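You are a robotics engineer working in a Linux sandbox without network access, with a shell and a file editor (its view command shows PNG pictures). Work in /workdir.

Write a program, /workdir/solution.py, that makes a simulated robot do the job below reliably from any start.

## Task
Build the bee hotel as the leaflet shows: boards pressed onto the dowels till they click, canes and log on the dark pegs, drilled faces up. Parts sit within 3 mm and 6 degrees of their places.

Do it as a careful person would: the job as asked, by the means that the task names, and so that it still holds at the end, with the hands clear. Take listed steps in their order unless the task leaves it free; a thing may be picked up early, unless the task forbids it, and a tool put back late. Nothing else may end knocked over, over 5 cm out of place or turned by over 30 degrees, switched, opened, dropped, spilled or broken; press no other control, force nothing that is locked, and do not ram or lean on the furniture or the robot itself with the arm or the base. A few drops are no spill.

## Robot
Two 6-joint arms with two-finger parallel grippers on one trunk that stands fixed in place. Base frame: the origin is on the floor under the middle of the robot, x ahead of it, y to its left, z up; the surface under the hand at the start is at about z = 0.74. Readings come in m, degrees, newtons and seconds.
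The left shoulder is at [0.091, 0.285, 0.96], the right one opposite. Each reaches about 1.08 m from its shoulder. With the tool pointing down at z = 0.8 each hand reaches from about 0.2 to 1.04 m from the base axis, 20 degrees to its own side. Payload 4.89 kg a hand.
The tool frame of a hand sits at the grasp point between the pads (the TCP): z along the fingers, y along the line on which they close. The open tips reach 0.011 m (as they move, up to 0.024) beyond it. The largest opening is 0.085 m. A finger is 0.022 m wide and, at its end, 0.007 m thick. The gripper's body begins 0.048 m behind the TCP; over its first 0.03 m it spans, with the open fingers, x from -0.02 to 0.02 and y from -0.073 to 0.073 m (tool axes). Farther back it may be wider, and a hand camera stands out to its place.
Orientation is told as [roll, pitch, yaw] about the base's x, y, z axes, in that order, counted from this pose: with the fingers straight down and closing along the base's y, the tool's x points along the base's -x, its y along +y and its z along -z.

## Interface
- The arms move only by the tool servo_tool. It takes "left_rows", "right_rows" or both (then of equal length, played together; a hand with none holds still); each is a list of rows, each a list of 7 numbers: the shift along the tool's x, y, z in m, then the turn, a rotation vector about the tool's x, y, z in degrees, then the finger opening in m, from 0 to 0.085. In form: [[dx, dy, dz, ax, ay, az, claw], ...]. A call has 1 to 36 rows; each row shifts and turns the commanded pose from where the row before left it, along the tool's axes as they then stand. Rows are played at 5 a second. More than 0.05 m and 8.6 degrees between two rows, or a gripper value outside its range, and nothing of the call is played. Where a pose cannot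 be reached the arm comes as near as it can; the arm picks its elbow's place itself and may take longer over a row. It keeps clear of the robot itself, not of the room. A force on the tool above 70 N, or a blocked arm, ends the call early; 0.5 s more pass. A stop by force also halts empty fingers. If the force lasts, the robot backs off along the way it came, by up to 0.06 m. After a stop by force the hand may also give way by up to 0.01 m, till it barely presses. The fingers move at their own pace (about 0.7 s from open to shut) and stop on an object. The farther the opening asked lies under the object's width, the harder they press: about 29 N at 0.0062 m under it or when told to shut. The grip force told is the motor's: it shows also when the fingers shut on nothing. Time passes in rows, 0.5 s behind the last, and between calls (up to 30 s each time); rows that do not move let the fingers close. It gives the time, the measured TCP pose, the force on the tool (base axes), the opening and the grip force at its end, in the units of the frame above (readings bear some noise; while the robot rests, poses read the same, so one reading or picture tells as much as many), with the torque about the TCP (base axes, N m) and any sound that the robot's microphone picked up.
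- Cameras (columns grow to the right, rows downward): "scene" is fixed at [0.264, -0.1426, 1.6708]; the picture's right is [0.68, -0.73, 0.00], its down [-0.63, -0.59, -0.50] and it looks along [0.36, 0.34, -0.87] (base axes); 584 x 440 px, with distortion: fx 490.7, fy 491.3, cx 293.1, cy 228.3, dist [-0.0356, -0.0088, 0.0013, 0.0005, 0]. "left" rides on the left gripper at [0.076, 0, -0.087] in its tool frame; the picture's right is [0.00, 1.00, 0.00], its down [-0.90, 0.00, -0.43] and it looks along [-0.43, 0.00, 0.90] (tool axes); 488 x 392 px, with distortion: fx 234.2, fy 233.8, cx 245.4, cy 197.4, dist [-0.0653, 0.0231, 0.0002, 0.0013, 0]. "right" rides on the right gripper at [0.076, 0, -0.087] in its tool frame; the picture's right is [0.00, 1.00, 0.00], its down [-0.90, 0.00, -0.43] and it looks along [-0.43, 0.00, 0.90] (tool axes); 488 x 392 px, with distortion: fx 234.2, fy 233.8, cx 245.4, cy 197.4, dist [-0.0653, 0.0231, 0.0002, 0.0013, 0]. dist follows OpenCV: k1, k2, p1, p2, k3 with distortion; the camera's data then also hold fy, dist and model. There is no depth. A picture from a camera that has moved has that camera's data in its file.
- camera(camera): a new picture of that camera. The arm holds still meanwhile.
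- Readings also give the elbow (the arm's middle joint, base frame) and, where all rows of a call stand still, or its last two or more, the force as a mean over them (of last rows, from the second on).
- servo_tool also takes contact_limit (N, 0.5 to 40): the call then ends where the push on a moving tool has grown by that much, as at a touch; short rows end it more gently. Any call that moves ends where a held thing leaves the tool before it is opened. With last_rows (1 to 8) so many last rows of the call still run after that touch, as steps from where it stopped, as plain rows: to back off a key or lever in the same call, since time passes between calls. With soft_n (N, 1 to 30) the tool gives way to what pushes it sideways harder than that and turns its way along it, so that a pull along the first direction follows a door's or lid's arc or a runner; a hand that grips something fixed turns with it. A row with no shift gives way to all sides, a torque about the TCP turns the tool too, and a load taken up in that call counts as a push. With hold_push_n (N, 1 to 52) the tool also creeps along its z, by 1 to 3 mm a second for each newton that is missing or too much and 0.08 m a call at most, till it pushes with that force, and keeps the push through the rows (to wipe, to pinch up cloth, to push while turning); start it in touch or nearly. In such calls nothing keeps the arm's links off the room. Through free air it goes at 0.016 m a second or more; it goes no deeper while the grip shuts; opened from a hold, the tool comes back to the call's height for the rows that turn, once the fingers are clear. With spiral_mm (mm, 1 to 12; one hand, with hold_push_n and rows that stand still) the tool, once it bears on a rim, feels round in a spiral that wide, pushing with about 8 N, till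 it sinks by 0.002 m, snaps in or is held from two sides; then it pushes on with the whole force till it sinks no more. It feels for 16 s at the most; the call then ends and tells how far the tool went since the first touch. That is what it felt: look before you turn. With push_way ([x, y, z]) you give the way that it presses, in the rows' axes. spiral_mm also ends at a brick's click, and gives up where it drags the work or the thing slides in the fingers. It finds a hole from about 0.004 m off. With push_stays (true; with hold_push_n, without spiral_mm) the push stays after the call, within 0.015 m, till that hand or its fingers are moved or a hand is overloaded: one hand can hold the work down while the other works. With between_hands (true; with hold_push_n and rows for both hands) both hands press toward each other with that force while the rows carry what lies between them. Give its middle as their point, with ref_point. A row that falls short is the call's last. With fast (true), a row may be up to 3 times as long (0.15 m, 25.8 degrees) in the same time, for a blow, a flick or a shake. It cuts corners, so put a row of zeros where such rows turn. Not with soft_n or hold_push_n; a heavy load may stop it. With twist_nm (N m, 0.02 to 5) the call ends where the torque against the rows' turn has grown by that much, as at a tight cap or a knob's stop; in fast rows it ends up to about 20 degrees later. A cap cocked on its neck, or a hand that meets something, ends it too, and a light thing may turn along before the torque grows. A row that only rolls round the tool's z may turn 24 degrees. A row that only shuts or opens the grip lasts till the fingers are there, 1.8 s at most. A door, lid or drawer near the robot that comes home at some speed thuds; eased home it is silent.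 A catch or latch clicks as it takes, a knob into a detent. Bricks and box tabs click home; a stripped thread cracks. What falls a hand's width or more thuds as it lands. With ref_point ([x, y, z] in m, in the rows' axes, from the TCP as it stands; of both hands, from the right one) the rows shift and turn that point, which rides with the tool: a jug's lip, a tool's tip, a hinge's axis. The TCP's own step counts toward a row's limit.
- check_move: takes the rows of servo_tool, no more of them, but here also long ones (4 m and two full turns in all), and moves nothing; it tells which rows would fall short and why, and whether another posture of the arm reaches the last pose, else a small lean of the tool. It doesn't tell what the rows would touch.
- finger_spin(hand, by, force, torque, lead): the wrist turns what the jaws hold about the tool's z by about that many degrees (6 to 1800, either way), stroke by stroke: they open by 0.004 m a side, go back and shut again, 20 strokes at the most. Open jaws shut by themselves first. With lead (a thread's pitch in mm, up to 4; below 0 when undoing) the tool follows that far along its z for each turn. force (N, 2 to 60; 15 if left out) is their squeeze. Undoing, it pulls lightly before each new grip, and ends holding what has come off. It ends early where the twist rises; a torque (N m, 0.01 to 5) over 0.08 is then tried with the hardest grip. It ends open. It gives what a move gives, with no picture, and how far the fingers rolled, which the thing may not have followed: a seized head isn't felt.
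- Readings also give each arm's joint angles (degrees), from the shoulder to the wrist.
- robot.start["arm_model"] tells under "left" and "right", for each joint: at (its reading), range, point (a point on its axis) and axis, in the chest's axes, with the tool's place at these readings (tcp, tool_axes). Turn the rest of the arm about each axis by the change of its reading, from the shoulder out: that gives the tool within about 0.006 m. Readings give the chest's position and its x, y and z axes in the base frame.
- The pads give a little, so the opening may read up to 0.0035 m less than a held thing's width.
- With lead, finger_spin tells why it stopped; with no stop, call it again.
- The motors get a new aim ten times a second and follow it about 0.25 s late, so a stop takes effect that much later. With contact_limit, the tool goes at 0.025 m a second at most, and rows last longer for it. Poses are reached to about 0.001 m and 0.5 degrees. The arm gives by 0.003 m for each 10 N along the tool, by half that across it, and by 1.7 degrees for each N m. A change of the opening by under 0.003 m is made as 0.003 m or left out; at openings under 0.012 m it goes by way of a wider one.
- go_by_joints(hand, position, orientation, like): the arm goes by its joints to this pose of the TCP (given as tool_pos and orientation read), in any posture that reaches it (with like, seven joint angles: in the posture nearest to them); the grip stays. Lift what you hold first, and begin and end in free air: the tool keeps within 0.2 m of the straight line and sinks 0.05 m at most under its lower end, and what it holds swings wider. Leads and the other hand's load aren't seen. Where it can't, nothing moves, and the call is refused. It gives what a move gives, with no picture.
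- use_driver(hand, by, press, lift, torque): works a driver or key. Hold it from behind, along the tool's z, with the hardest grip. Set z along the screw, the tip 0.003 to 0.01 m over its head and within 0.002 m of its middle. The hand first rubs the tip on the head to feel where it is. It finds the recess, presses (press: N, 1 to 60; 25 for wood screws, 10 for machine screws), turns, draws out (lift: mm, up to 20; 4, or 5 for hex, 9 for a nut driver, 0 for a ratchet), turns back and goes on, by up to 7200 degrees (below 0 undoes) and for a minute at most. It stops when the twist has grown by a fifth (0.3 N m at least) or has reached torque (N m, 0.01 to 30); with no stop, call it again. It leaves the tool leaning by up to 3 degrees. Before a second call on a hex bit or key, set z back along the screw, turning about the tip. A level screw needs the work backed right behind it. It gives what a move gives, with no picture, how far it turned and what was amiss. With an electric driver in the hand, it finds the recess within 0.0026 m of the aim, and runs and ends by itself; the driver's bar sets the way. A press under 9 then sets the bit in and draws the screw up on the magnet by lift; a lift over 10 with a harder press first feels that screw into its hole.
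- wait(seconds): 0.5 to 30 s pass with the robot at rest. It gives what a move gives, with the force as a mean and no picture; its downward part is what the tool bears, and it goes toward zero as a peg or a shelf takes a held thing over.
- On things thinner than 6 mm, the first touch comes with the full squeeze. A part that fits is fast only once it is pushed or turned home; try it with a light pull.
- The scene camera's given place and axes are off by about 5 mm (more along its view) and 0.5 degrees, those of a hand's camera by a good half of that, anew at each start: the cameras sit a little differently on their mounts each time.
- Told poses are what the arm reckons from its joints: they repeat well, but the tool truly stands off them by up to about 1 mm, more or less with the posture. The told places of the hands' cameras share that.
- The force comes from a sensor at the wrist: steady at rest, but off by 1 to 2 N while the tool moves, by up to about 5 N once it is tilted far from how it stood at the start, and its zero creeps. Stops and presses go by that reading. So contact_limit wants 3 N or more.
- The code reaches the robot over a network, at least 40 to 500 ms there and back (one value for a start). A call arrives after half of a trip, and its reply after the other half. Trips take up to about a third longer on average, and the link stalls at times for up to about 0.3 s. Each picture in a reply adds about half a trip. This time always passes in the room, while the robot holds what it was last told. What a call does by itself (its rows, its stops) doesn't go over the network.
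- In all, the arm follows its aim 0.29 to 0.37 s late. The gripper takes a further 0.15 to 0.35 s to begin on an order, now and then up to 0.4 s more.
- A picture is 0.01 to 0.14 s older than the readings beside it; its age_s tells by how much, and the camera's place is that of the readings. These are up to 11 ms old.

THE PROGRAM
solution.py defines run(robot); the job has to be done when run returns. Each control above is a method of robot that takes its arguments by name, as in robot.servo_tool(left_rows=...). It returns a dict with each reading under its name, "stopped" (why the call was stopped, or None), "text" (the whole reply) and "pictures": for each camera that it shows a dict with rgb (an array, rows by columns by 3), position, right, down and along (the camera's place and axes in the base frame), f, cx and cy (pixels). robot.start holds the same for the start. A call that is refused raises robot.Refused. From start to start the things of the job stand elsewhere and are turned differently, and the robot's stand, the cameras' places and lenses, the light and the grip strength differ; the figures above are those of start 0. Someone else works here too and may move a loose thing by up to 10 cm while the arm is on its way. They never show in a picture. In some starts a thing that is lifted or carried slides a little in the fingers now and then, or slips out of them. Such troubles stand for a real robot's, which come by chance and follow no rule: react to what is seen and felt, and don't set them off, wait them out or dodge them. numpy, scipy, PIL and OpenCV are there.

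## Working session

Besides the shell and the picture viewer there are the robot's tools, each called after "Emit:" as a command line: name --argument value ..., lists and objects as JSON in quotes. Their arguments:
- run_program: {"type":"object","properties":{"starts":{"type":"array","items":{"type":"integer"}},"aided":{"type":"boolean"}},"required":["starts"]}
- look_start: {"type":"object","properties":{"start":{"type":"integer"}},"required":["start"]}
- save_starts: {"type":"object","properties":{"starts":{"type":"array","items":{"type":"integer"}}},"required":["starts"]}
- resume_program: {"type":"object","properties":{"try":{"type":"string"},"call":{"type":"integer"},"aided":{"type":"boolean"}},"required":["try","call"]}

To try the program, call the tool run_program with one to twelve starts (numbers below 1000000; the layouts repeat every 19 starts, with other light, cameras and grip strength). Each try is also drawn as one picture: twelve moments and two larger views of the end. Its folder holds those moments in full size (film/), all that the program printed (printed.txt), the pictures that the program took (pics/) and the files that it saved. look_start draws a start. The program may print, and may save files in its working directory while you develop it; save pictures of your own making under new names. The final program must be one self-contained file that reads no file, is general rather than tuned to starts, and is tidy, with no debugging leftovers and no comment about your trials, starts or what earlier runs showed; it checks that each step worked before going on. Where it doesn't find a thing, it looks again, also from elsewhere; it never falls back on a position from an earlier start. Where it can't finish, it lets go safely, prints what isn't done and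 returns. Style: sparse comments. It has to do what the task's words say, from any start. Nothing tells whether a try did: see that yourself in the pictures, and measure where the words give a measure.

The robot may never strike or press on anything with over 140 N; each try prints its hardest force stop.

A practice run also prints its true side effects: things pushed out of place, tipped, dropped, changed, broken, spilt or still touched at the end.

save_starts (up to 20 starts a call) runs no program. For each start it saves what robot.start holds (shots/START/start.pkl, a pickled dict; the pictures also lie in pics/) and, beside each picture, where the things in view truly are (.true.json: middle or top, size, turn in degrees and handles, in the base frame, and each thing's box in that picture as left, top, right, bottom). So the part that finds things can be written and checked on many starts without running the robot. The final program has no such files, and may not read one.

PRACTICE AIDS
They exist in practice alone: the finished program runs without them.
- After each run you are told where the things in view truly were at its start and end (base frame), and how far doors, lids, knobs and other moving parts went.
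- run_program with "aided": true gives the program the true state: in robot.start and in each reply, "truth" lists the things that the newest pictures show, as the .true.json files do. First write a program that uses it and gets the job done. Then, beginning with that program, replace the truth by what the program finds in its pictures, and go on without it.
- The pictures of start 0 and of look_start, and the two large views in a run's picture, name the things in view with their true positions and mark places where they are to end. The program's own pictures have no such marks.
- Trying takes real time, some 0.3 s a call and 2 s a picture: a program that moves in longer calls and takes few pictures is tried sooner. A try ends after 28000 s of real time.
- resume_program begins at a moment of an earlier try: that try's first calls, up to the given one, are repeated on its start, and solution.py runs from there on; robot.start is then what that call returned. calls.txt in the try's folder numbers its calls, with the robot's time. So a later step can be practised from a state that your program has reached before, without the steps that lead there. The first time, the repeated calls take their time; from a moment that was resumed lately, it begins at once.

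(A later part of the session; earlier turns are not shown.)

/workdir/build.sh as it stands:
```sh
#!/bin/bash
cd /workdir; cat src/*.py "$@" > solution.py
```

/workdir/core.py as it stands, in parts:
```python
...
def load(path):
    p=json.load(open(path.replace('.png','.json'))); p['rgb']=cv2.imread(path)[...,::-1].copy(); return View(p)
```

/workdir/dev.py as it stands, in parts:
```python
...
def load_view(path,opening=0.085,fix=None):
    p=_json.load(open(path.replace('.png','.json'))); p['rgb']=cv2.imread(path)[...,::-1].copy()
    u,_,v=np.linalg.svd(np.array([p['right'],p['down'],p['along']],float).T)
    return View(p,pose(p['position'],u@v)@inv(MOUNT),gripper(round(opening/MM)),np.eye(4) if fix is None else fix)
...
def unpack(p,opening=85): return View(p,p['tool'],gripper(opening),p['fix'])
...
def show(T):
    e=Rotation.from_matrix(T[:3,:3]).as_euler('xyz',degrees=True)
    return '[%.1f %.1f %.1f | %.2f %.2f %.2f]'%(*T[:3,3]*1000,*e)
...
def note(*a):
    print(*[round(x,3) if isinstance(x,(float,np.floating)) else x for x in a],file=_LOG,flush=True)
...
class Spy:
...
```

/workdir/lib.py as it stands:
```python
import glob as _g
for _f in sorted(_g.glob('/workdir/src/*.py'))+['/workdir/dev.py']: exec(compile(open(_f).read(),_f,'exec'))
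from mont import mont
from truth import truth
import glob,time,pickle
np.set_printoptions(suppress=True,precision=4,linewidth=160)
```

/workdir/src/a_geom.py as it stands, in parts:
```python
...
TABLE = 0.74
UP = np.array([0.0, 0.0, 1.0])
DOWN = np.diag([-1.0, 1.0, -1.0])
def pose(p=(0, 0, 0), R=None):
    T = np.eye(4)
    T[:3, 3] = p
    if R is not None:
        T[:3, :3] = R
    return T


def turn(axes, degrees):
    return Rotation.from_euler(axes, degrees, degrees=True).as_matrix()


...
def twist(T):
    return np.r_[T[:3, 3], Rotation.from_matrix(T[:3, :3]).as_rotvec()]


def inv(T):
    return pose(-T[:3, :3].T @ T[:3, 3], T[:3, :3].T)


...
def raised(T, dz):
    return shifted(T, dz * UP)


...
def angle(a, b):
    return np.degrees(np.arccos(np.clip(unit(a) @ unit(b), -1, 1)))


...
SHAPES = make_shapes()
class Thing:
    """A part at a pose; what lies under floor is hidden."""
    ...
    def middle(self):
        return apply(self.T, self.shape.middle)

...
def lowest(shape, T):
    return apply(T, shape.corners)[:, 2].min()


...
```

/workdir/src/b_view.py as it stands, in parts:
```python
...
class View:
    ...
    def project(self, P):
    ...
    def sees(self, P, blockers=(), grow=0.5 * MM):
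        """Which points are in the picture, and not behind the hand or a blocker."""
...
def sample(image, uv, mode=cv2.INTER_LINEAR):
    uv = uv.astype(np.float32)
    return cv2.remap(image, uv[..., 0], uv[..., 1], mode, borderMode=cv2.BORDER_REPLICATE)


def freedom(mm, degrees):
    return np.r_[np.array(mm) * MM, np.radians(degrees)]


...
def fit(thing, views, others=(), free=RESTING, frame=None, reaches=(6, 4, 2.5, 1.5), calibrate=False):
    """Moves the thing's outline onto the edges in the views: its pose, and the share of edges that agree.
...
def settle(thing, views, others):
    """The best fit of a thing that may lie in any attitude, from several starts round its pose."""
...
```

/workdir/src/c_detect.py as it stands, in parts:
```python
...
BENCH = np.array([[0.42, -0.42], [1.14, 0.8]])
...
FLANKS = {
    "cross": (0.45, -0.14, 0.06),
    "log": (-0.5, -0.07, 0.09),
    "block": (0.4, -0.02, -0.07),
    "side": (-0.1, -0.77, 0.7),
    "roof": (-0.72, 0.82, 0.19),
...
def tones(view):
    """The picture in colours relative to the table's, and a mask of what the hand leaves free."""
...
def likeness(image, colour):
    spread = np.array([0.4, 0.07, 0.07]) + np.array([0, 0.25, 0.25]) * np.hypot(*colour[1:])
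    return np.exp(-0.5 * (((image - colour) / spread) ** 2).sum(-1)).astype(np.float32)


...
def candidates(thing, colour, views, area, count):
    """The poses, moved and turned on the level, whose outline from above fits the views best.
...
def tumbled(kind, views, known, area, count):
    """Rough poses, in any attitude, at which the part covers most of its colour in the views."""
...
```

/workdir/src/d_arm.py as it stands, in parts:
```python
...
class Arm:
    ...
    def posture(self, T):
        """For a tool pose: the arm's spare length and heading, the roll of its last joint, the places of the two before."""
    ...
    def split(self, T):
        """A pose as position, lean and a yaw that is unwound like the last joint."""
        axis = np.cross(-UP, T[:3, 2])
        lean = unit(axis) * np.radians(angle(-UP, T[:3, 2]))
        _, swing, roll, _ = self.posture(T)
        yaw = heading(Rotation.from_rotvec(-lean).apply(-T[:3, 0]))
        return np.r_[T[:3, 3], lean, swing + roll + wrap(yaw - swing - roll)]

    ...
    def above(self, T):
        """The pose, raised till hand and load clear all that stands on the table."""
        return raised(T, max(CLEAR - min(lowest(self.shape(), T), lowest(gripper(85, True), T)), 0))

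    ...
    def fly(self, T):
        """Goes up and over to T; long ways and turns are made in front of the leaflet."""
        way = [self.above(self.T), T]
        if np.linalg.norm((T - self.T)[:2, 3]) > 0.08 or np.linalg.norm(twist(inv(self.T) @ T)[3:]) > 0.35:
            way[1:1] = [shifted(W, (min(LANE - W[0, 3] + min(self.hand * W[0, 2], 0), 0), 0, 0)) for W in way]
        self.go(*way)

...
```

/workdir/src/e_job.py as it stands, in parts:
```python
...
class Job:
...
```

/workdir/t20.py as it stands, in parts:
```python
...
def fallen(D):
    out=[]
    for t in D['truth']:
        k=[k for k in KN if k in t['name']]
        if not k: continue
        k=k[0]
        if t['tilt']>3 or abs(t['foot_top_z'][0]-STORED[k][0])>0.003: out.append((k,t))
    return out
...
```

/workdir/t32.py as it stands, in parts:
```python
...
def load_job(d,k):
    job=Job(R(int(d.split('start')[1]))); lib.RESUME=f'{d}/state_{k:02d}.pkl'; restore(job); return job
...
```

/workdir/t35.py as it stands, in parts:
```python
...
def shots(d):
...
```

View /workdir/tmp/m.png

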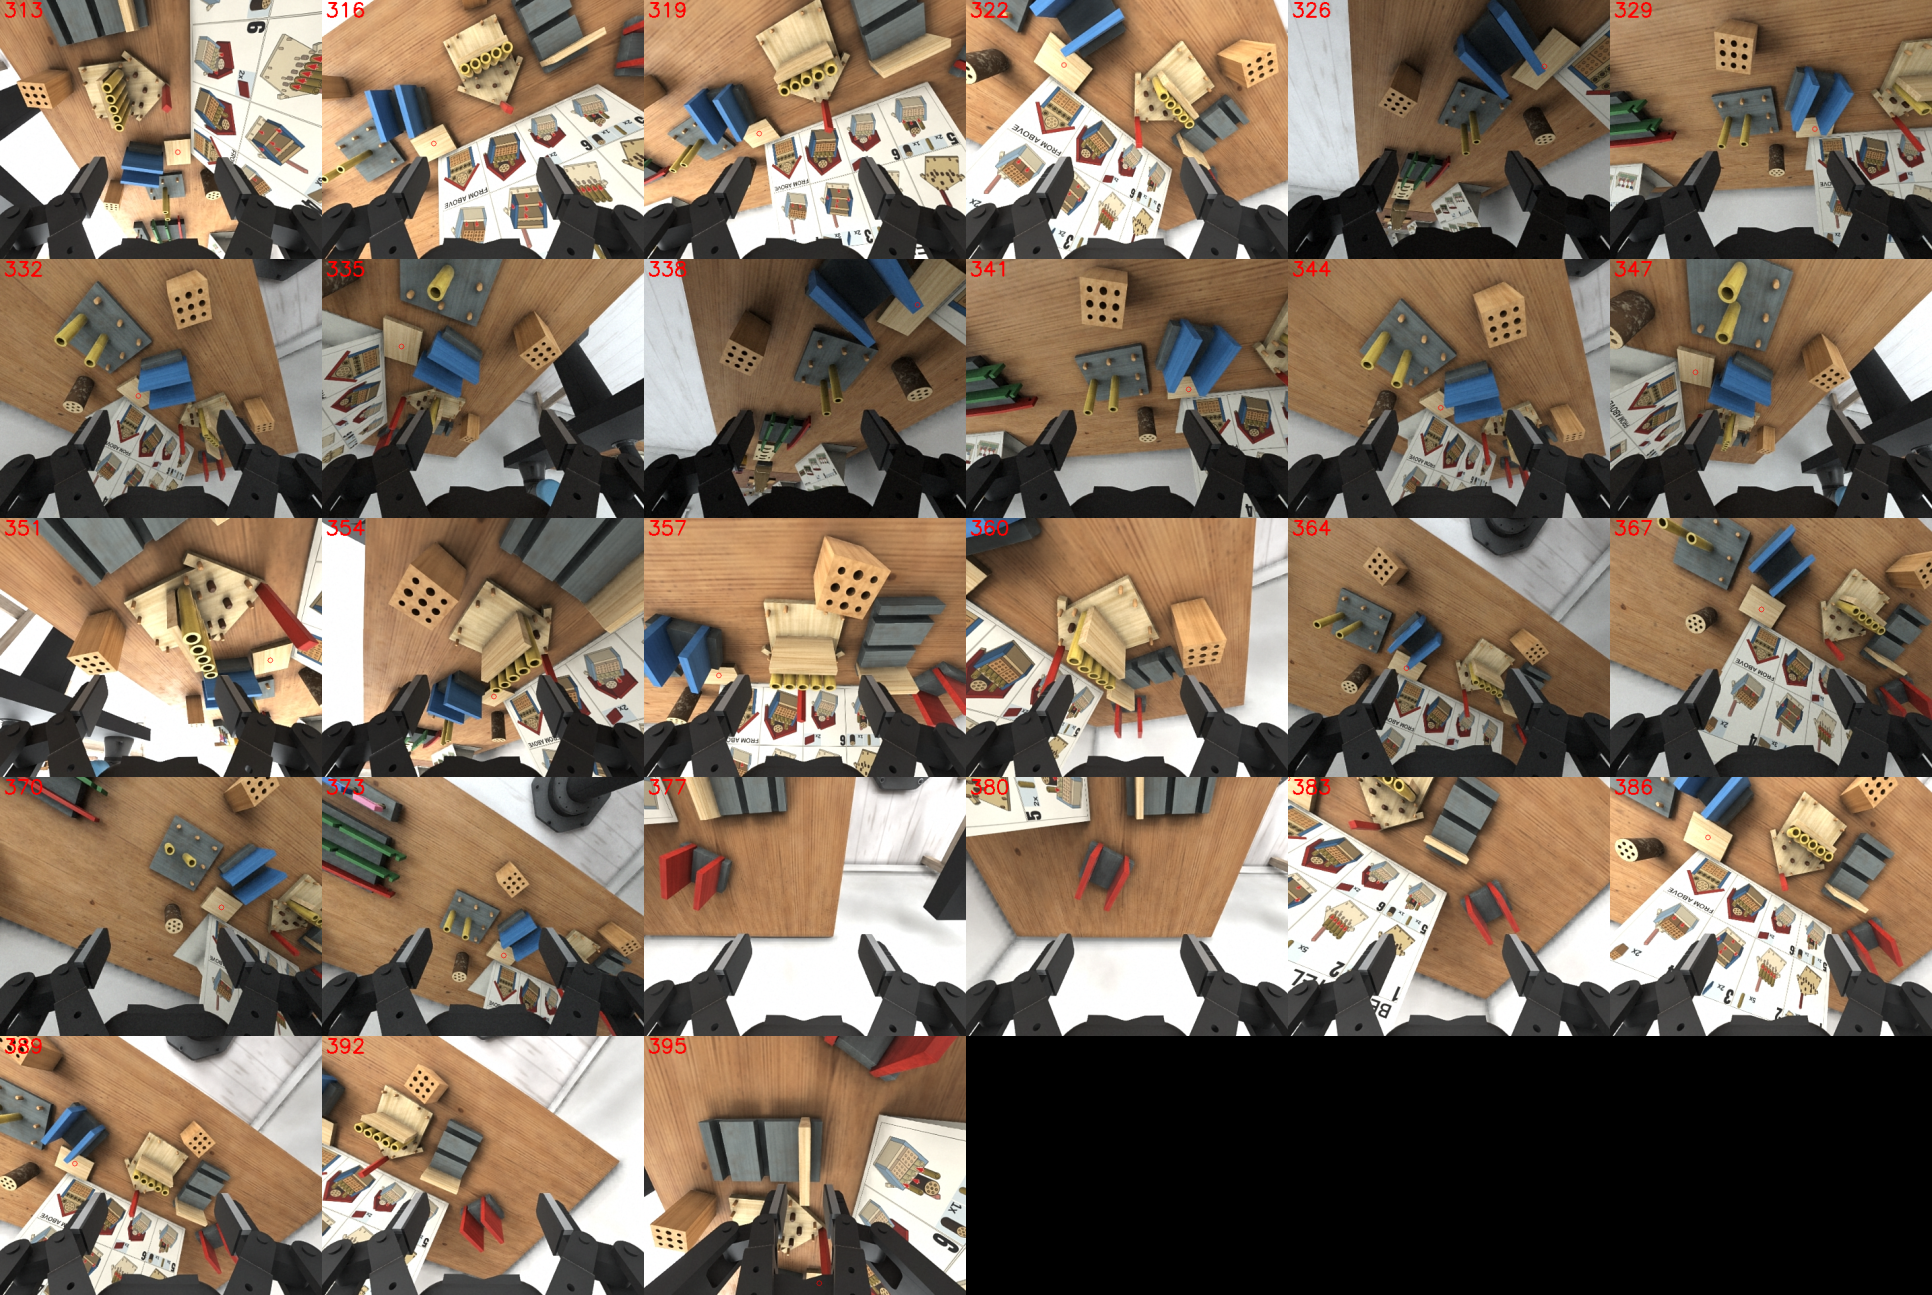

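```bash
cd /workdir; export OMP_NUM_THREADS=1 OPENBLAS_NUM_THREADS=1; cat t20.py | head -30; cat > t46.py <<'E'
from t35 import *
d='runs/029_start32'
job=load_job(d,6); S=shots(d)
job.loose=[t for t in job.loose if not(t.kind=='cross' and t.middle[0]<0.68)]
c=np.array([0.76,-0.093,0.746])
for lo,hi,area in ((310,323,np.array([.7,-.05])+[[-.18],[.18]]),(362,393,BENCH)):
    vs=[load_view(f,fix=(job.left if 'left' in f else job.right).fix) for f,k,t in S if lo<k<hi]
    for v in vs:
        u=v.project(c[None]+[0,0,.006]); 
        if v.sees(c[None]+[0,0,.006],[(t.shape,t.T) for t in job.things])[0]: print(sample(tones(v)[0],u[None])[0,0],sample(v.rgb,u[None])[0,0])
    t0=time.time()
    for T in tumbled('cross',vs,job.things,area,3):
        T,sh=settle(Thing('cross',T),vs,job.things); print('tumbled',show(T),sh,np.linalg.norm(Thing('cross',T).middle-c))
    print(time.time()-t0)
    for sc,T in candidates(Thing('cross',pose((TABLE+0.006)*UP,turn('x',90))),FLANKS['cross'],vs,area,5):
        T,sh=settle(Thing('cross',T),vs,job.things); print('cand',sc,show(T),sh,np.linalg.norm(Thing('cross',T).middle-c))
    print(time.time()-t0)
E
python3 t46.py
```

```text
from lib import *
import sys
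KN={'cane':'cane','log':'log','block':'block','cross':'cross','side':'side','roof':'roof'}
def fallen(D):
    out=[]
    for t in D['truth']:
        k=[k for k in KN if k in t['name']]
        if not k: continue
        k=k[0]
        if t['tilt']>3 or abs(t['foot_top_z'][0]-STORED[k][0])>0.003: out.append((k,t))
    return out
if __name__=='__main__':
    ims=[];lab=[];seen=set()
    for d in sorted(glob.glob('runs/026*')):
        for b in range(3):
            D=pickle.load(open(f'{d}/drop{b}.pkl','rb'))
            for k,t in fallen(D):
                key=(d,k,tuple(np.round(t['centre'],2)))
                if key in seen or t['centre'][2]<0.7 or k not in sys.argv[1:]: continue
                seen.add(key)
                c=np.array(t['centre']); vs=[unpack(p) for p in D['views']]
                vs=[v for v in vs if v.sees(c[None])[0] and (v.project(c)>50).all() and (v.project(c)<v.size-50).all()]
                vs=sorted(vs,key=lambda v:np.linalg.norm(v.T[:3,3]-c))[:2]
                for v in vs:
                    u=v.project(c); ims.append(cv2.resize(cv2.getRectSubPix(v.rgb.astype(np.uint8)[...,::-1].copy(),(160,160),tuple(map(float,u))),None,fx=1.2,fy=1.2,interpolation=cv2.INTER_CUBIC)); lab.append(f"{d[14:]}.{b} {t['tilt']} {c[2]*1000:.0f}")
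    mont(ims,10,'tmp/m.png',labels=lab); print(len(ims))
[ 0.632  -0.1947  0.0745] [254.2461 236.1875 186.0625]
[ 0.653  -0.2397  0.1025] [253.5234 239.9062 187.1562]
[ 0.6184 -0.1989  0.0972] [252.4512 230.793  178.793 ]
[ 0.6471 -0.2728  0.107 ] [253.3848 245.6309 190.2852]
tumbled [597.2 -273.9 742.2 | -39.00 3.53 149.53] 0.3171387909483323 0.2663675672803664
tumbled [594.8 -278.0 741.7 | -45.22 3.19 156.08] 0.32152474560242894 0.27289475941026237
tumbled [592.6 -270.9 744.4 | -48.72 2.21 159.25] 0.32646772089480536 0.26991101831058906
5.663539409637451
cand 0.40677350759506226 [726.1 -93.5 746.1 | 90.43 -0.10 88.25] 0.9796501845245554 0.0019036628972670913
cand 0.20324458181858063 [625.5 44.2 737.5 | 86.22 -0.15 177.61] 0.999999999957861 0.21759449788767923
cand 0.13393573462963104 [675.8 117.1 751.1 | 96.84 7.00 42.31] 0.7240169093430521 0.19394162049668592
cand 0.09696806222200394 [840.9 -85.4 762.2 | 98.12 -5.81 174.87] 0.5271504250859081 0.09415528072783654
cand 0.07969042658805847 [567.0 -227.0 738.4 | 87.12 5.45 85.44] 0.504268535447606 0.2090305318769875
10.091893196105957
[ 0.6562 -0.1764  0.1354] [196.3984 175.6953 138.3516]
[ 0.52   -0.1769  0.133 ] [179.6133 161.4473 125.9199]
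[ 0.4775 -0.155   0.1492] [189. 167. 132.]
[ 0.6388 -0.2595  0.109 ] [252.0117 240.832  186.2773]
[ 0.6205 -0.176   0.1088] [247.0312 217.0312 166.8438]
21.05640721321106
cand 0.416847825050354 [725.1 -92.3 746.8 | 90.25 0.25 87.84] 0.9494946524619665 0.000902371569398342
cand 0.2878170907497406 [579.3 119.4 745.7 | 89.64 -1.13 87.82] 0.9548890563619983 0.2564836694048557
cand 0.2712556719779968 [577.9 97.4 744.5 | 89.73 -5.22 87.74] 0.8093497583507292 0.23947876564827708
cand 0.12873776257038116 [435.9 -370.0 761.3 | 87.25 1.10 90.07] 0.6908283909695138 0.4007914667004912
cand 0.12579749524593353 [675.0 87.4 749.5 | 93.01 -0.95 132.54] 0.7611740680222565 0.21244953399768274
39.556023597717285
```

```bash
cd /workdir; export OMP_NUM_THREADS=1 OPENBLAS_NUM_THREADS=1; cat > t47.py <<'E'
from t22 import *
# true poses of all fallen things, per drop
out=[]
for d in sorted(glob.glob('runs/026*')):
    seen=set()
    for b in range(3):
        D=pickle.load(open(f'{d}/drop{b}.pkl','rb'))
        known=[Thing('back',D['hotel'])]+[Thing(*t) for t in D['loose']]
        V=[unpack(p) for p in D['views']]; F=[]
        for k,t in fallen(D):
            c=np.array(t['centre'])
            if c[2]<0.7 or any(np.linalg.norm(o.middle-c)<0.012 and o.kind==k for o in known): continue
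            vs=sorted([v for v in V if v.sees(c[None])[0]],key=lambda v:np.linalg.norm(v.T[:3,3]-c))[:4]
            best=(0,None); rng=np.random.default_rng(0); c0=[]
            for R in Rotation.random(30000,rng).as_matrix():
                if abs(angle(R[:,2],UP)-t['tilt'])<2.5: c0.append(R)
            if t['tilt']<3: c0=[turn('z',a) for a in range(0,180,10)]
            c0=[R for R in c0 if lowest(SHAPES[k],pose(c,R)@pose(-SHAPES[k].middle))>TABLE-0.005][:50]
            c0+=[turn('xz',[90,a]) for a in range(0,180,12)]*(abs(t['tilt']-90)<3)
            for R in c0:
                th=Thing(k,pose(c,R)@pose(-SHAPES[k].middle))
                T,sh=fit(th,vs,known,freedom((1,1,1),(10,10,10)),pose(c,R),(8,5,3,2))
                if sh>best[0] and np.linalg.norm(Thing(k,T).middle-c)<0.008: best=(sh,T)
                if sh>0.85: break
            key=(k,tuple(np.round(c,2)))
            print(d[14:],b,k,t['tilt'],'%.2f'%best[0],key in seen,flush=True)
            if best[1] is not None: F.append((k,best[1],c,key not in seen,best[0]))
            seen.add(key)
        out.append((d,b,F))
pickle.dump(out,open('tmp/fallen.pkl','wb'))
E
timeout 3000 python3 t47.py > tmp/a.txt 2>&1 &
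cat > t48.py <<'E'
from t35 import *
d='runs/029_start32'
job=load_job(d,6); S=shots(d)
vs=[load_view(f,fix=(job.left if 'left' in f else job.right).fix) for f,k,t in S if 310<k<323 or k in (367,386)]
ims=[]
for v in vs:
    image,mask=tones(v); like=likeness(cv2.GaussianBlur(image,(0,0),1),FLANKS['cross'])
    ims.append(np.vstack([v.rgb[...,::-1].astype(np.uint8),cv2.cvtColor(np.uint8(like*255),cv2.COLOR_GRAY2BGR)]))
cv2.imwrite('tmp/m.png',cv2.resize(np.hstack(ims),None,fx=.66,fy=.66))
E
python3 t48.py
```

```text
(no output)
```

View /workdir/tmp/m.png

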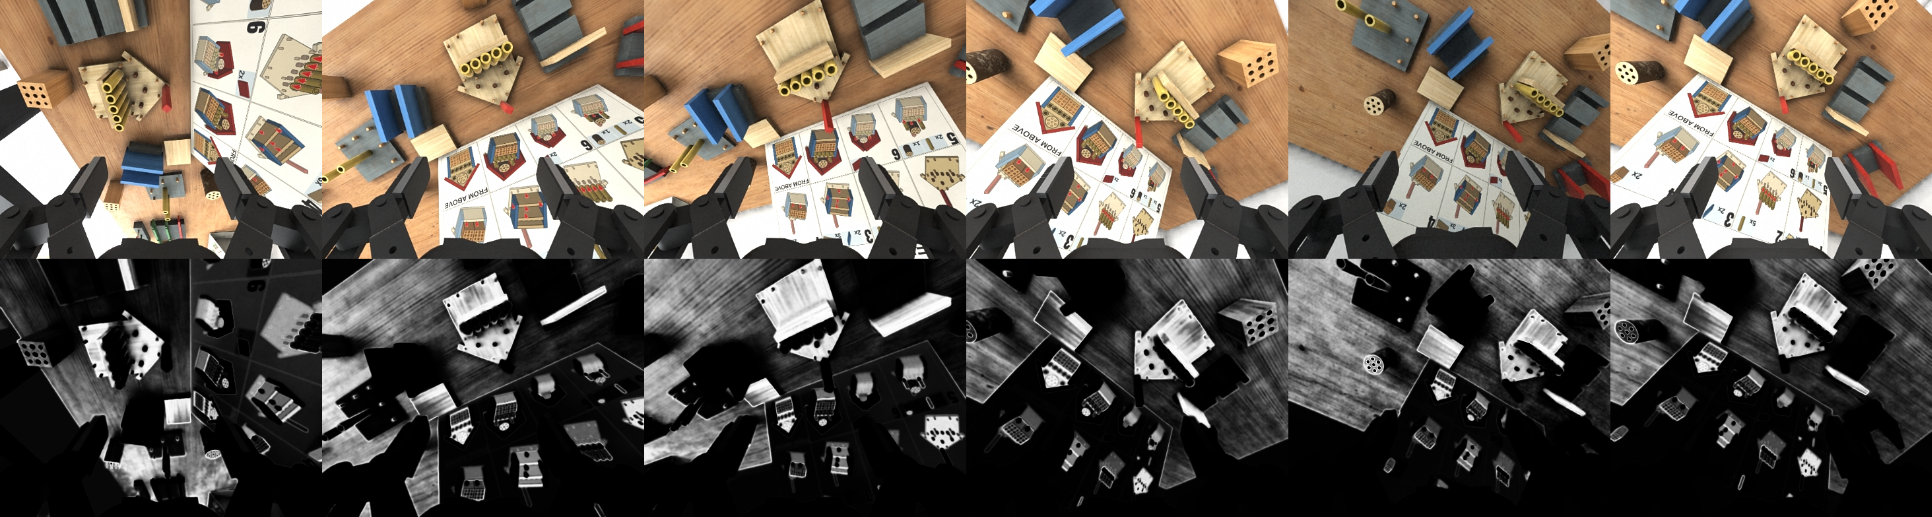

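```bash
cd /workdir; for s in 28 33 36 24; do echo == $s; awk '/^checkpoint/{k=$5} /^load/{if(k=="cane") print}' runs/029_start$s/log.txt | head -14 | cut -c1-150; done; cat tmp/a.txt | wc -l
```

```text
== 28
load anew [-1.58 0.22 1.26 | 0.36 1.27 0.00] 0.757 0.661 true [ 0.   0.2 -0.6] tilt 0
load  [2.32 -0.58 -1.39 | -0.38 -0.68 -0.00] 0.804 0.753 true [ 0.6 -0.3 -1.4] tilt 1
load  [2.77 -1.09 -1.85 | -0.75 -0.67 -0.01] 0.827 0.722 true [ 0.   0.  -1.7] tilt 1
load anew [-1.57 -0.08 0.62 | -0.03 0.69 -0.01] 0.76 0.749 true [ 0.6 -0.  -1.8] tilt 1
load  [3.66 -0.49 -1.74 | -0.34 -1.35 -0.00] 0.813 0.757 true [ 1.5  0.2 -2.5] tilt 2
load  [4.16 -1.02 -2.43 | -0.74 -1.22 -0.02] 0.819 0.692 true [ 1.4 -0.5 -2.3] tilt 2
load anew [-1.15 -0.12 0.14 | -0.11 0.68 -0.01] 0.74 0.755 true [ 1.6  0.2 -2.7] tilt 2
load anew [-0.32 0.49 0.41 | 0.50 0.64 -0.00] 0.643 0.67 true [-1.9 -0.5 -0.2] tilt 0
load  [0.19 -0.61 -0.51 | -0.41 0.18 -0.01] 0.805 0.718 true [-1.  -0.3 -0.8] tilt 1
load  [0.29 -0.30 -0.49 | -0.18 0.25 -0.00] 0.784 0.762 true [-1.6 -0.4  0.1] tilt 1
load anew [-0.91 0.24 2.12 | 0.38 0.78 -0.00] 0.709 0.351 true [-0.4  0.1  0. ] tilt 0
load  [2.22 -1.02 -2.28 | -0.74 -0.13 -0.01] 0.763 0.681 true [ 0.1 -0.6 -2.2] tilt 1
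load  [0.99 -0.05 -0.03 | -0.10 -0.60 0.00] 0.767 0.809 true [ 0.4 -0.6 -2.2] tilt 1
load anew [-0.01 -0.51 1.46 | -0.31 0.35 -0.00] 0.881 0.588 true [-0.9  0.3  0.1] tilt 0
== 33
load anew [-4.05 0.45 -0.38 | -0.42 3.46 -0.02] 0.699 0.575 
load anew [-0.91 -0.08 0.62 | -0.09 0.01 -0.00] 0.801 0.809 
load  [-0.18 -0.15 -0.02 | -0.09 0.07 -0.00] 0.783 0.795 
load  [0.06 0.05 0.13 | 0.01 -0.17 -0.00] 0.788 0.791 
load anew [-0.51 0.41 0.46 | -0.06 -0.02 0.00] 0.653 0.622 true [ 0.6  0.2 -0.7] tilt 0
load anew [-0.87 0.28 0.53 | 0.22 0.07 -0.00] 0.792 0.826 true [-0.1  0.8  0.3] tilt 0
load  [-0.46 -0.05 0.39 | -0.03 0.11 -0.00] 0.793 0.791 true [ 0.1  0.1 -0.2] tilt 0
load  [-0.07 -0.13 0.37 | -0.09 -0.17 0.00] 0.77 0.797 true [ 0.4  0.6 -0.7] tilt 0
load anew [-0.38 0.79 1.12 | 0.24 -0.07 0.00] 0.654 0.575 
load anew [-0.81 0.31 1.87 | 0.25 -0.15 -0.00] 0.77 0.808 
load  [-0.17 -0.05 -0.13 | -0.01 0.02 0.00] 0.724 0.752 
load  [-0.06 -0.14 0.33 | -0.12 -0.31 0.00] 0.781 0.797 true [ 21.9  -0.7 -22.8] tilt 0
load anew [0.16 0.38 -1.50 | -0.20 -0.48 0.00] 0.629 0.413 true [-0.7  0.5  0.8] tilt 2
load anew [-0.03 0.17 0.50 | 0.08 0.08 -0.00] 0.854 0.823 true [0.2 0.3 0.3] tilt 0
== 36
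load anew [0.53 1.70 0.78 | 1.35 -0.61 0.00] 0.561 0.551 true [ 3.3  0.2 -0.5] tilt 1
load anew [-0.84 0.13 0.37 | 0.08 0.32 0.00] 0.787 0.806 true [-0.5 -0.2  0.1] tilt 0
load  [1.31 1.06 -0.45 | 0.72 -0.57 0.01] 0.841 0.731 true [ 0.1  0.4 -0.3] tilt 1
load  [0.60 -0.92 -0.04 | -0.64 -0.34 -0.01] 0.856 0.77 true [ 0.3 -0.6 -0.6] tilt 1
load anew [0.65 1.66 0.73 | 1.34 -0.38 0.00] 0.552 0.487 true [ 1.1 -0.1 -0.3] tilt 1
load anew [-0.88 -0.10 0.39 | -0.13 0.48 0.00] 0.852 0.841 true [ 0.1 -0.2 -0.4] tilt 1
load  [0.87 -0.33 -0.07 | -0.23 -0.51 -0.00] 0.758 0.749 true [ 0.8  0.1 -0.8] tilt 1
load  [0.66 -0.37 -0.00 | -0.27 -0.40 -0.00] 0.814 0.811 true [ 0.7  0.2 -0.8] tilt 1
load anew [0.40 1.50 1.02 | 1.05 -0.26 -0.01] 0.579 0.5 
load anew [-0.71 0.19 0.38 | 0.15 0.47 0.00] 0.773 0.772 
load  [0.94 -0.59 -0.08 | -0.43 -0.51 -0.00] 0.779 0.773 
load  [0.26 -0.04 0.46 | -0.06 -0.39 0.00] 0.813 0.826 true [ 23.   -0.3 -22.6] tilt 0
load anew [0.16 1.67 1.33 | 0.97 0.01 0.26] 0.683 0.549 true [ 1.4 -0.5 -0.5] tilt 0
load anew [-1.10 -0.03 0.22 | -0.05 0.53 0.00] 0.864 0.875 true [-0.8 -0.  -0.4] tilt 0
== 24
load anew [-0.29 0.03 0.59 | 0.07 0.14 0.00] 0.928 0.907 true [ 0.3 -0.1  0.4] tilt 0
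load  [-0.36 0.02 0.51 | 0.08 -0.13 0.00] 0.868 0.861 true [-0.2 -0.2 -0.2] tilt 0
load  [-0.39 -0.02 0.68 | -0.02 -0.13 0.00] 0.903 0.882 true [ 0.1 -0.1 -0.6] tilt 0
load anew [0.84 0.94 -0.56 | 0.74 -0.39 -0.00] 0.874 0.839 true [-0.6 -0.1 -0.9] tilt 0
load  [-1.17 -1.52 0.47 | -1.06 0.51 0.00] 0.843 0.761 true [-0.5  0.2  0. ] tilt 1
load  [-1.72 -2.42 0.54 | -1.71 0.85 0.00] 0.697 0.599 true [-1.4 -0.5 -0.6] tilt 1
load anew [-0.56 -0.18 1.09 | -0.04 0.01 0.00] 0.844 0.775 true [ 0.2  0.6 -0.1] tilt 1
load  [0.08 -0.53 -0.24 | -0.34 0.09 0.00] 0.818 0.827 true [-0.3  0.5 -0.5] tilt 0
load  [6.67 0.25 -1.14 | 0.16 -3.68 -0.01] 0.787 0.74 true [ 0.1 -0.3 -0.7] tilt 0
load anew [-1.21 -0.31 1.22 | -0.14 0.18 -0.00] 0.86 0.79 true [-0.9  0.8 -0.2] tilt 0
load  [0.29 -0.11 -0.01 | -0.03 -0.20 -0.00] 0.953 0.95 true [ 0.3  0.1 -1.2] tilt 0
load  [1.74 -0.59 -0.34 | -0.41 -0.96 -0.01] 0.795 0.761 true [ 1.   0.3 -1.3] tilt 0
load anew [0.16 -0.65 1.01 | -0.36 -0.03 0.00] 0.824 0.867 true [-0.2  0.4 -0.2] tilt 0
load  [-0.42 0.33 0.41 | 0.29 -0.00 -0.00] 0.959 0.924 true [-0.3  0.1 -0.4] tilt 1
11
```

```bash
cd /workdir; cat > tmp/x1.py <<'E'
def run(robot):
    robot=Spy(robot); job=Job(robot); arm=job.left
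    job.right.fly(job.right.rest); arm.fly(arm.rest)
    n=0
    for front in (0.43,0.52):
      for y in (-0.25,-0.1,0.05,0.2,0.35,0.5,0.65):
        for hd in (-40,0,40):
          for roll in (90,-90):
            R=turn('z',hd)@turn('y',90)@turn('z',roll)
            R=R if abs(R[2,1])>0.9 else R@turn('z',90)
            T=pose((front-0.02,y,0.746),R); A=arm.above(T)
            a,b=arm.split(arm.T),arm.split(A); W=[pose(c[:3],Rotation.from_rotvec(c[3:6]).as_matrix()@turn('z',c[6])@DOWN) for c in np.linspace(a,b,9)]+[raised(T,0.1),T]
            rows=[[*twist(inv(P)@Q)[:3],*np.degrees(twist(inv(P)@Q)[3:]),0.03] for P,Q in zip(W,W[1:])]
            try: t=robot.check_move(left_rows=[list(map(float,r)) for r in rows])['text']
            except robot.Refused as e: t='REFUSED '+str(e)
            p=arm.posture(T)
            print(front,y,hd,roll,'camy %.0f'%R[1,0],'swing %.0f roll %.0f spare %.2f'%(p.swing,p.roll,p.spare),np.round(p.joints,2).tolist(),t[:260].replace('\n',' | '))
E
./build.sh dev.py tmp/x1.py; cat tmp/a.txt | wc -l
```

```text
38
```

Emit:
run_program --starts '[0]' --aided true

```text
start 0: the program ran to its end; ended at 19 s after 86 calls; force stops 0; side effects: none; picture: runs/030_start0/film.png
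truly, at the start (base frame, m): back board middle [0.677, 0.279, 0.796], turned -78.0 degrees; cross board middle [0.701, 0.496, 0.783], turned -108.0 degrees; cross board middle [0.758, 0.478, 0.783], turned -108.0 degrees; cross board middle [0.815, 0.459, 0.783], turned -108.0 degrees; side board middle [0.723, 0.13, 0.783], turned -85.0 degrees; roof board middle [0.576, 0.649, 0.798], turned -108.0 degrees; side board middle [0.728, 0.07, 0.783], turned -85.0 degrees; roof board middle [0.639, 0.629, 0.798], turned -108.0 degrees; drilled block middle [0.831, 0.256, 0.782], turned -16.0 degrees; drilled block middle [0.516, 0.133, 0.782], turned -164.0 degrees; drilled log middle [0.592, 0.094, 0.782], turned -152.0 degrees; bamboo cane middle [0.617, -0.03, 0.794], turned -99.0 degrees; bamboo cane middle [0.61, -0.078, 0.794], turned -99.0 degrees; bamboo cane middle [0.603, -0.125, 0.794], turned -99.0 degrees; bamboo cane middle [0.665, -0.037, 0.794], turned -99.0 degrees; bamboo cane middle [0.658, -0.085, 0.794], turned -99.0 degrees
truly, at the end (base frame, m): back board middle [0.677, 0.279, 0.796], turned -78.0 degrees; cross board middle [0.701, 0.496, 0.783], turned -108.0 degrees; cross board middle [0.758, 0.478, 0.783], turned -108.0 degrees; cross board middle [0.815, 0.459, 0.783], turned -108.0 degrees; side board middle [0.723, 0.13, 0.783], turned -85.0 degrees; roof board middle [0.576, 0.649, 0.798], turned -108.0 degrees; side board middle [0.728, 0.07, 0.783], turned -85.0 degrees; roof board middle [0.639, 0.629, 0.798], turned -108.0 degrees; drilled block middle [0.831, 0.256, 0.782], turned -16.0 degrees; drilled block middle [0.516, 0.133, 0.782], turned -164.0 degrees; drilled log middle [0.592, 0.094, 0.782], turned -152.0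 degrees; bamboo cane middle [0.617, -0.03, 0.794], turned -99.0 degrees; bamboo cane middle [0.61, -0.078, 0.794], turned -99.0 degrees; bamboo cane middle [0.603, -0.125, 0.794], turned -99.0 degrees; bamboo cane middle [0.665, -0.037, 0.794], turned -99.0 degrees; bamboo cane middle [0.658, -0.085, 0.794], turned -99.0 degrees
], [0.19, 0.71, 0.85]] every row is in reach
0.52 0.5 0 90 camy 1 swing 61 roll -90 spare 0.46 [[0.26, 0.5, 0.75], [0.14, 0.57, 0.65]] left hand would fall short: row 6, 7, 8, 9, 10 (row 6: the arm would meet the robot's body; short by 0.021 m and 16.0 degrees; no clear posture reaches the last pose from here; it does with the tool turned by [0.0, 15.0, 0.0] degrees about the base axes)
0.52 0.5 0 -90 camy -1 swing 61 roll 90 spare 0.46 [[0.26, 0.5, 0.75], [0.14, 0.57, 0.65]] left hand would fall short: row 6, 7, 8, 9, 10 (row 6: the arm would meet the robot's body; short by 0.021 m and 16.0 degrees; another posture of the arm reaches the last pose)
0.52 0.5 40 90 camy 1 swing 14 roll -90 spare 0.43 [[0.31, 0.34, 0.75], [0.28, 0.47, 0.65]] left hand would fall short: row 8, 9, 10 (row 8: joint 4 at its end (1 is at the shoulder); short by 0.012 m and 7.0 degrees; another posture of the arm reaches the last pose)
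0.52 0.5 40 -90 camy -1 swing 14 roll 90 spare 0.43 [[0.31, 0.34, 0.75], [0.28, 0.47, 0.65]] left hand would fall short: row 8, 9, 10 (row 8: joint 4 at its end (1 is at the shoulder); short by 0.012 m and 12.0 degrees; another posture of the arm reaches the last pose)
0.52 0.65 -40 90 camy 1 swing 73 roll 90 spare 0.36 [[0.31, 0.81, 0.75], [0.19, 0.84, 0.85]] every row is in reach
0.52 0.65 -40 -90 camy -1 swing 73 roll -90 spare 0.36 [[0.31, 0.81, 0.75], [0.19, 0.84, 0.85]] every row is in reach
0.52 0.65 0 90 camy 1 swing 76 roll -90 spare 0.40 [[0.26, 0.65, 0.75], [0.13, 0.68, 0.65]] left hand would fall short: row 9, 10 (row 9: joint 4 at its end (1 is at the shoulder); short by 0.094 m and 1.0 degrees; another posture of the arm reaches the last pose)
0.52 0.65 0 -90 camy -1 swing 76 roll 90 spare 0.40 [[0.26, 0.65, 0.75], [0.13, 0.68, 0.65]] left hand would fall short: row 9, 10 (row 9: joint 4 at its end (1 is at the shoulder); short by 0.094 m and 1.0 degrees; another posture of the arm reaches the last pose)
0.52 0.65 40 90 camy 1 swing 47 roll -90 spare 0.43 [[0.31, 0.49, 0.75], [0.22, 0.59, 0.65]] left hand would fall short: row 8, 9, 10 (row 8: joint 4 at its end (1 is at the shoulder); short by 0.023 m and 8.0 degrees; another posture of the arm reaches the last pose)
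0.52 0.65 40 -90 camy -1 swing 47 roll 90 spare 0.43 [[0.31, 0.49, 0.75], [0.22, 0.59, 0.65]] left hand would fall short: row 8, 9, 10 (row 8: joint 4 at its end (1 is at the shoulder); short by 0.023 m and 13.0 degrees; another posture of the arm reaches the last pose)
```

```bash
cd /workdir; sed 's/left hand would fall short: //; s/(1 is at the shoulder)//; s/another posture of the arm reaches the last pose/ALT/' runs/030_start0/printed.txt | grep -v " -90 camy" | cut -c1-190; python3 - <<'E'
import pickle,numpy as np
s=pickle.load(open('/workdir/shots/0/start.pkl','rb'))
for k,v in s['arm_model']['left'].items(): print(k,v)
E
```

```text
0.43 -0.25 -40 90 camy 1 swing -58 roll -90 spare 0.21 [[0.22, -0.09, 0.75], [0.34, -0.02, 0.65]] row 10 (row 10: the arm would meet the robot's body; short by 0.065 m and 0.0 degrees; no cl
0.43 -0.25 0 90 camy 1 swing -69 roll -90 spare 0.08 [[0.17, -0.25, 0.75], [0.29, -0.2, 0.65]] row 8, 9, 10 (row 8: the arm would meet the other arm; short by 0.079 m and 15.0 degrees; no cl
0.43 -0.25 40 90 camy 1 swing -70 roll 90 spare -0.02 [[0.22, -0.41, 0.75], [0.35, -0.36, 0.85]] row 6, 7, 8, 9, 10 (row 6: the arm would meet the robot's body; short by 0.063 m and 9.0 degr
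0.43 -0.1 -40 90 camy 1 swing -46 roll -90 spare 0.33 [[0.22, 0.06, 0.75], [0.32, 0.15, 0.65]] row 10 (row 10: joint 4 at its end ; short by 0.061 m and 0.0 degrees; no clear posture reaches
0.43 -0.1 0 90 camy 1 swing -64 roll -90 spare 0.21 [[0.17, -0.1, 0.75], [0.29, -0.04, 0.65]] row 8, 9, 10 (row 8: the arm would meet the robot's body; short by 0.008 m and 2.0 degrees; no c
0.43 -0.1 40 90 camy 1 swing -65 roll 90 spare 0.13 [[0.22, -0.26, 0.75], [0.35, -0.2, 0.85]] row 6, 7, 8, 9, 10 (row 6: the arm would meet the robot's body; short by 0.022 m and 4.0 degrees
0.43 0.05 -40 90 camy 1 swing -23 roll -90 spare 0.43 [[0.22, 0.21, 0.75], [0.28, 0.33, 0.65]] row 6, 7, 8, 9, 10 (row 6: the arm would meet the robot's body; short by 0.038 m and 15.0 degre
0.43 0.05 0 90 camy 1 swing -53 roll -90 spare 0.34 [[0.17, 0.05, 0.75], [0.28, 0.13, 0.65]] row 8, 9, 10 (row 8: the arm would meet the robot's body; short by 0.006 m and 2.0 degrees; no cl
0.43 0.05 40 90 camy 1 swing -59 roll 90 spare 0.27 [[0.22, -0.11, 0.75], [0.34, -0.04, 0.85]] row 8, 9, 10 (row 8: the arm would meet the robot's body; short by 0.05 m and 13.0 degrees; no 
0.43 0.2 -40 90 camy 1 swing 28 roll -90 spare 0.48 [[0.22, 0.36, 0.75], [0.16, 0.47, 0.65]] row 6, 7, 8, 9, 10 (row 6: the arm would meet the robot's body; short by 0.031 m and 20.0 degrees
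0.43 0.2 0 90 camy 1 swing -31 roll -90 spare 0.44 [[0.17, 0.2, 0.75], [0.24, 0.32, 0.65]] row 5, 6, 7, 8, 9, 10 (row 5: the arm would meet the robot's body; short by 0.006 m and 3.0 degrees
0.43 0.2 40 90 camy 1 swing -47 roll -90 spare 0.32 [[0.22, 0.04, 0.75], [0.32, 0.14, 0.65]] row 8, 9, 10 (row 8: joint 5 at its end ; short by 0.023 m and 9.0 degrees; no clear posture reac
0.43 0.35 -40 90 camy 1 swing 74 roll 90 spare 0.65 [[0.22, 0.51, 0.75], [0.1, 0.54, 0.85]] row 8, 9, 10 (row 8: the arm would meet the robot's body; short by 0.01 m and 18.0 degrees; no cle
0.43 0.35 0 90 camy 1 swing 57 roll -90 spare 0.50 [[0.17, 0.35, 0.75], [0.06, 0.42, 0.65]] row 5, 6, 7, 8, 9, 10 (row 5: the arm would meet the robot's body; short by 0.013 m and 11.0 degre
0.43 0.35 40 90 camy 1 swing -25 roll -90 spare 0.42 [[0.22, 0.19, 0.75], [0.28, 0.32, 0.65]] row 8, 9, 10 (row 8: the arm would meet the robot's body; short by 0.009 m and 6.0 degrees; no c
0.43 0.5 -40 90 camy 1 swing 83 roll 90 spare 0.54 [[0.22, 0.66, 0.75], [0.09, 0.67, 0.85]] every row is in reach
0.43 0.5 0 90 camy 1 swing 123 roll 90 spare 0.70 [[0.17, 0.5, 0.75], [0.06, 0.43, 0.85]] row 5, 6, 7, 8, 9, 10 (row 5: the arm would meet the robot's body; short by 0.01 m and 18.0 degrees;
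0.43 0.5 40 90 camy 1 swing 23 roll -90 spare 0.48 [[0.22, 0.34, 0.75], [0.17, 0.47, 0.65]] row 6, 7, 8, 9, 10 (row 6: the arm would meet the robot's body; short by 0.02 m and 12.0 degrees; 
0.43 0.65 -40 90 camy 1 swing 86 roll 90 spare 0.40 [[0.22, 0.81, 0.75], [0.09, 0.82, 0.85]] every row is in reach
0.43 0.65 0 90 camy 1 swing 97 roll 90 spare 0.57 [[0.17, 0.65, 0.75], [0.03, 0.63, 0.85]] row 6, 7, 8 (row 6: the arm would meet the robot's body; short by 0.022 m and 23.0 degrees; ALT)
0.43 0.65 40 90 camy 1 swing 72 roll -90 spare 0.48 [[0.22, 0.49, 0.75], [0.1, 0.54, 0.65]] row 5, 6, 7, 8, 9, 10 (row 5: the arm would meet the robot's body; short by 0.008 m and 3.0 degree
0.52 -0.25 -40 90 camy 1 swing -50 roll -90 spare 0.18 [[0.31, -0.09, 0.75], [0.42, -0.01, 0.65]] every row is in reach
0.52 -0.25 0 90 camy 1 swing -62 roll -90 spare 0.06 [[0.26, -0.25, 0.75], [0.38, -0.19, 0.65]] every row is in reach
0.52 -0.25 40 90 camy 1 swing -64 roll 90 spare -0.04 [[0.31, -0.41, 0.75], [0.43, -0.35, 0.85]] row 6, 7, 8, 9, 10 (row 6: the arm would meet the robot's body; short by 0.038 m and 6.0 degr
0.52 -0.1 -40 90 camy 1 swing -38 roll -90 spare 0.29 [[0.31, 0.06, 0.75], [0.4, 0.16, 0.65]] every row is in reach
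0.52 -0.1 0 90 camy 1 swing -55 roll -90 spare 0.19 [[0.26, -0.1, 0.75], [0.37, -0.02, 0.65]] every row is in reach
0.52 -0.1 40 90 camy 1 swing -59 roll 90 spare 0.10 [[0.31, -0.26, 0.75], [0.43, -0.19, 0.85]] row 7, 8, 9, 10 (row 7: the arm would meet the robot's body; short by 0.022 m and 4.0 degrees; 
0.52 0.05 -40 90 camy 1 swing -16 roll -90 spare 0.38 [[0.31, 0.21, 0.75], [0.35, 0.33, 0.65]] row 9, 10 (row 9: joint 4 at its end ; short by 0.092 m and 0.0 degrees; ALT)
0.52 0.05 0 90 camy 1 swing -43 roll -90 spare 0.31 [[0.26, 0.05, 0.75], [0.35, 0.15, 0.65]] every row is in reach
0.52 0.05 40 90 camy 1 swing -51 roll 90 spare 0.24 [[0.31, -0.11, 0.75], [0.42, -0.02, 0.85]] row 8, 9, 10 (row 8: joint 5 at its end ; short by 0.037 m and 11.0 degrees; no clear posture r
0.52 0.2 -40 90 camy 1 swing 17 roll -90 spare 0.43 [[0.31, 0.36, 0.75], [0.28, 0.48, 0.65]] row 8, 9, 10 (row 8: joint 4 at its end ; short by 0.015 m and 10.0 degrees; ALT)
0.52 0.2 0 90 camy 1 swing -21 roll -90 spare 0.41 [[0.26, 0.2, 0.75], [0.31, 0.33, 0.65]] row 8, 9, 10 (row 8: joint 4 at its end ; short by 0.01 m and 5.0 degrees; ALT)
0.52 0.2 40 90 camy 1 swing -39 roll -90 spare 0.28 [[0.31, 0.04, 0.75], [0.4, 0.15, 0.65]] row 8, 9, 10 (row 8: the arm would meet the robot's body; short by 0.014 m and 6.0 degrees; no cle
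0.52 0.35 -40 90 camy 1 swing 49 roll -90 spare 0.43 [[0.31, 0.51, 0.75], [0.21, 0.59, 0.65]] row 7, 8, 9, 10 (row 7: the arm would meet the robot's body; short by 0.007 m and 7.0 degrees; A
0.52 0.35 0 90 camy 1 swing 20 roll -90 spare 0.46 [[0.26, 0.35, 0.75], [0.21, 0.48, 0.65]] row 6, 7, 8, 9, 10 (row 6: the arm would meet the robot's body; short by 0.019 m and 16.0 degrees;
0.52 0.35 40 90 camy 1 swing -18 roll -90 spare 0.37 [[0.31, 0.19, 0.75], [0.36, 0.32, 0.65]] row 9, 10 (row 9: joint 4 at its end ; short by 0.071 m and 1.0 degrees; ALT)
0.52 0.5 -40 90 camy 1 swing 66 roll 90 spare 0.48 [[0.31, 0.66, 0.75], [0.19, 0.71, 0.85]] every row is in reach
0.52 0.5 0 90 camy 1 swing 61 roll -90 spare 0.46 [[0.26, 0.5, 0.75], [0.14, 0.57, 0.65]] row 6, 7, 8, 9, 10 (row 6: the arm would meet the robot's body; short by 0.021 m and 16.0 degrees; n
0.52 0.5 40 90 camy 1 swing 14 roll -90 spare 0.43 [[0.31, 0.34, 0.75], [0.28, 0.47, 0.65]] row 8, 9, 10 (row 8: joint 4 at its end ; short by 0.012 m and 7.0 degrees; ALT)
0.52 0.65 -40 90 camy 1 swing 73 roll 90 spare 0.36 [[0.31, 0.81, 0.75], [0.19, 0.84, 0.85]] every row is in reach
0.52 0.65 0 90 camy 1 swing 76 roll -90 spare 0.40 [[0.26, 0.65, 0.75], [0.13, 0.68, 0.65]] row 9, 10 (row 9: joint 4 at its end ; short by 0.094 m and 1.0 degrees; ALT)
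0.52 0.65 40 90 camy 1 swing 47 roll -90 spare 0.43 [[0.31, 0.49, 0.75], [0.22, 0.59, 0.65]] row 8, 9, 10 (row 8: joint 4 at its end ; short by 0.023 m and 8.0 degrees; ALT)
at [-12.87, -6.94, 0.0, 109.92, 102.91, 89.97, -12.92]
range [[-170.0, 170.0], [-95.0, 112.0], [0.0, 0.0], [2.0, 164.0], [-66.0, 273.0], [-170.0, 170.0], [-175.0, 175.0]]
point [[0.06, 0.42, 0.0], [0.0907, 0.2855, 0.0], [0.0907, 0.2855, 0.0], [0.0115, 0.4017, 0.4219], [0.3839, 0.4868, 0.3338], [0.4122, 0.363, 0.3338], [0.5096, 0.3852, 0.2337]]
axis [[0.0, 0.0, -1.0], [-0.2227, 0.9749, 0.0], [0.0, 0.0, 0.0], [-0.2227, 0.9749, 0.0], [0.2227, -0.9749, 0.0], [0.9749, 0.2227, -0.0013], [0.0011, 0.0008, 1.0]]
slides [False, False, False, False, False, False, False]
tcp [0.5094, 0.3851, 0.0916]
tool_axes [[-1.0, 0.001, 0.0011], [0.001, 1.0, -0.0008], [-0.0011, -0.0008, -1.0]]
```

```bash
cd /workdir; cat > tmp/x1.py <<'E'
def run(robot):
    robot=Spy(robot); job=Job(robot); arm=job.left
    job.right.fly(job.right.rest); arm.fly(arm.rest)
    for front in (0.43,0.5,0.58):
      for y in (0.1,0.2,0.3,0.35,0.4,0.45,0.5,0.55,0.6):
        for hd in (-30,-45,-60,-75):
            R=turn('z',hd)@turn('y',90)@turn('z',-90)
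            R=R if abs(R[2,1])>0.9 else R@turn('z',90)
            T=pose((front-0.02,y,0.746),R); A=arm.above(T)
            a,b=arm.split(arm.T),arm.split(A); W=[pose(c[:3],Rotation.from_rotvec(c[3:6]).as_matrix()@turn('z',c[6])@DOWN) for c in np.linspace(a,b,15)]+[raised(T,0.14),raised(T,0.07),T]
            rows=[[*twist(inv(P)@Q)[:3],*np.degrees(twist(inv(P)@Q)[3:]),0.03] for P,Q in zip(W,W[1:])]
            try: t=robot.check_move(left_rows=[list(map(float,r)) for r in rows])['text']
            except robot.Refused as e: t='REFUSED '+str(e)
            p=arm.posture(T); import re
            t=re.sub(r'left hand would fall short: row [\d, ]*','',t)
            note(front,y,hd,'rel %.0f'%(hd-p.swing),'swing %.0f roll %.0f spare %.2f'%(p.swing,p.roll,p.spare),np.round(p.joints,2).tolist(),t[:50].replace('\n',' | '))
E
./build.sh dev.py tmp/x1.py; cat tmp/a.txt | wc -l
```

```text
62
```

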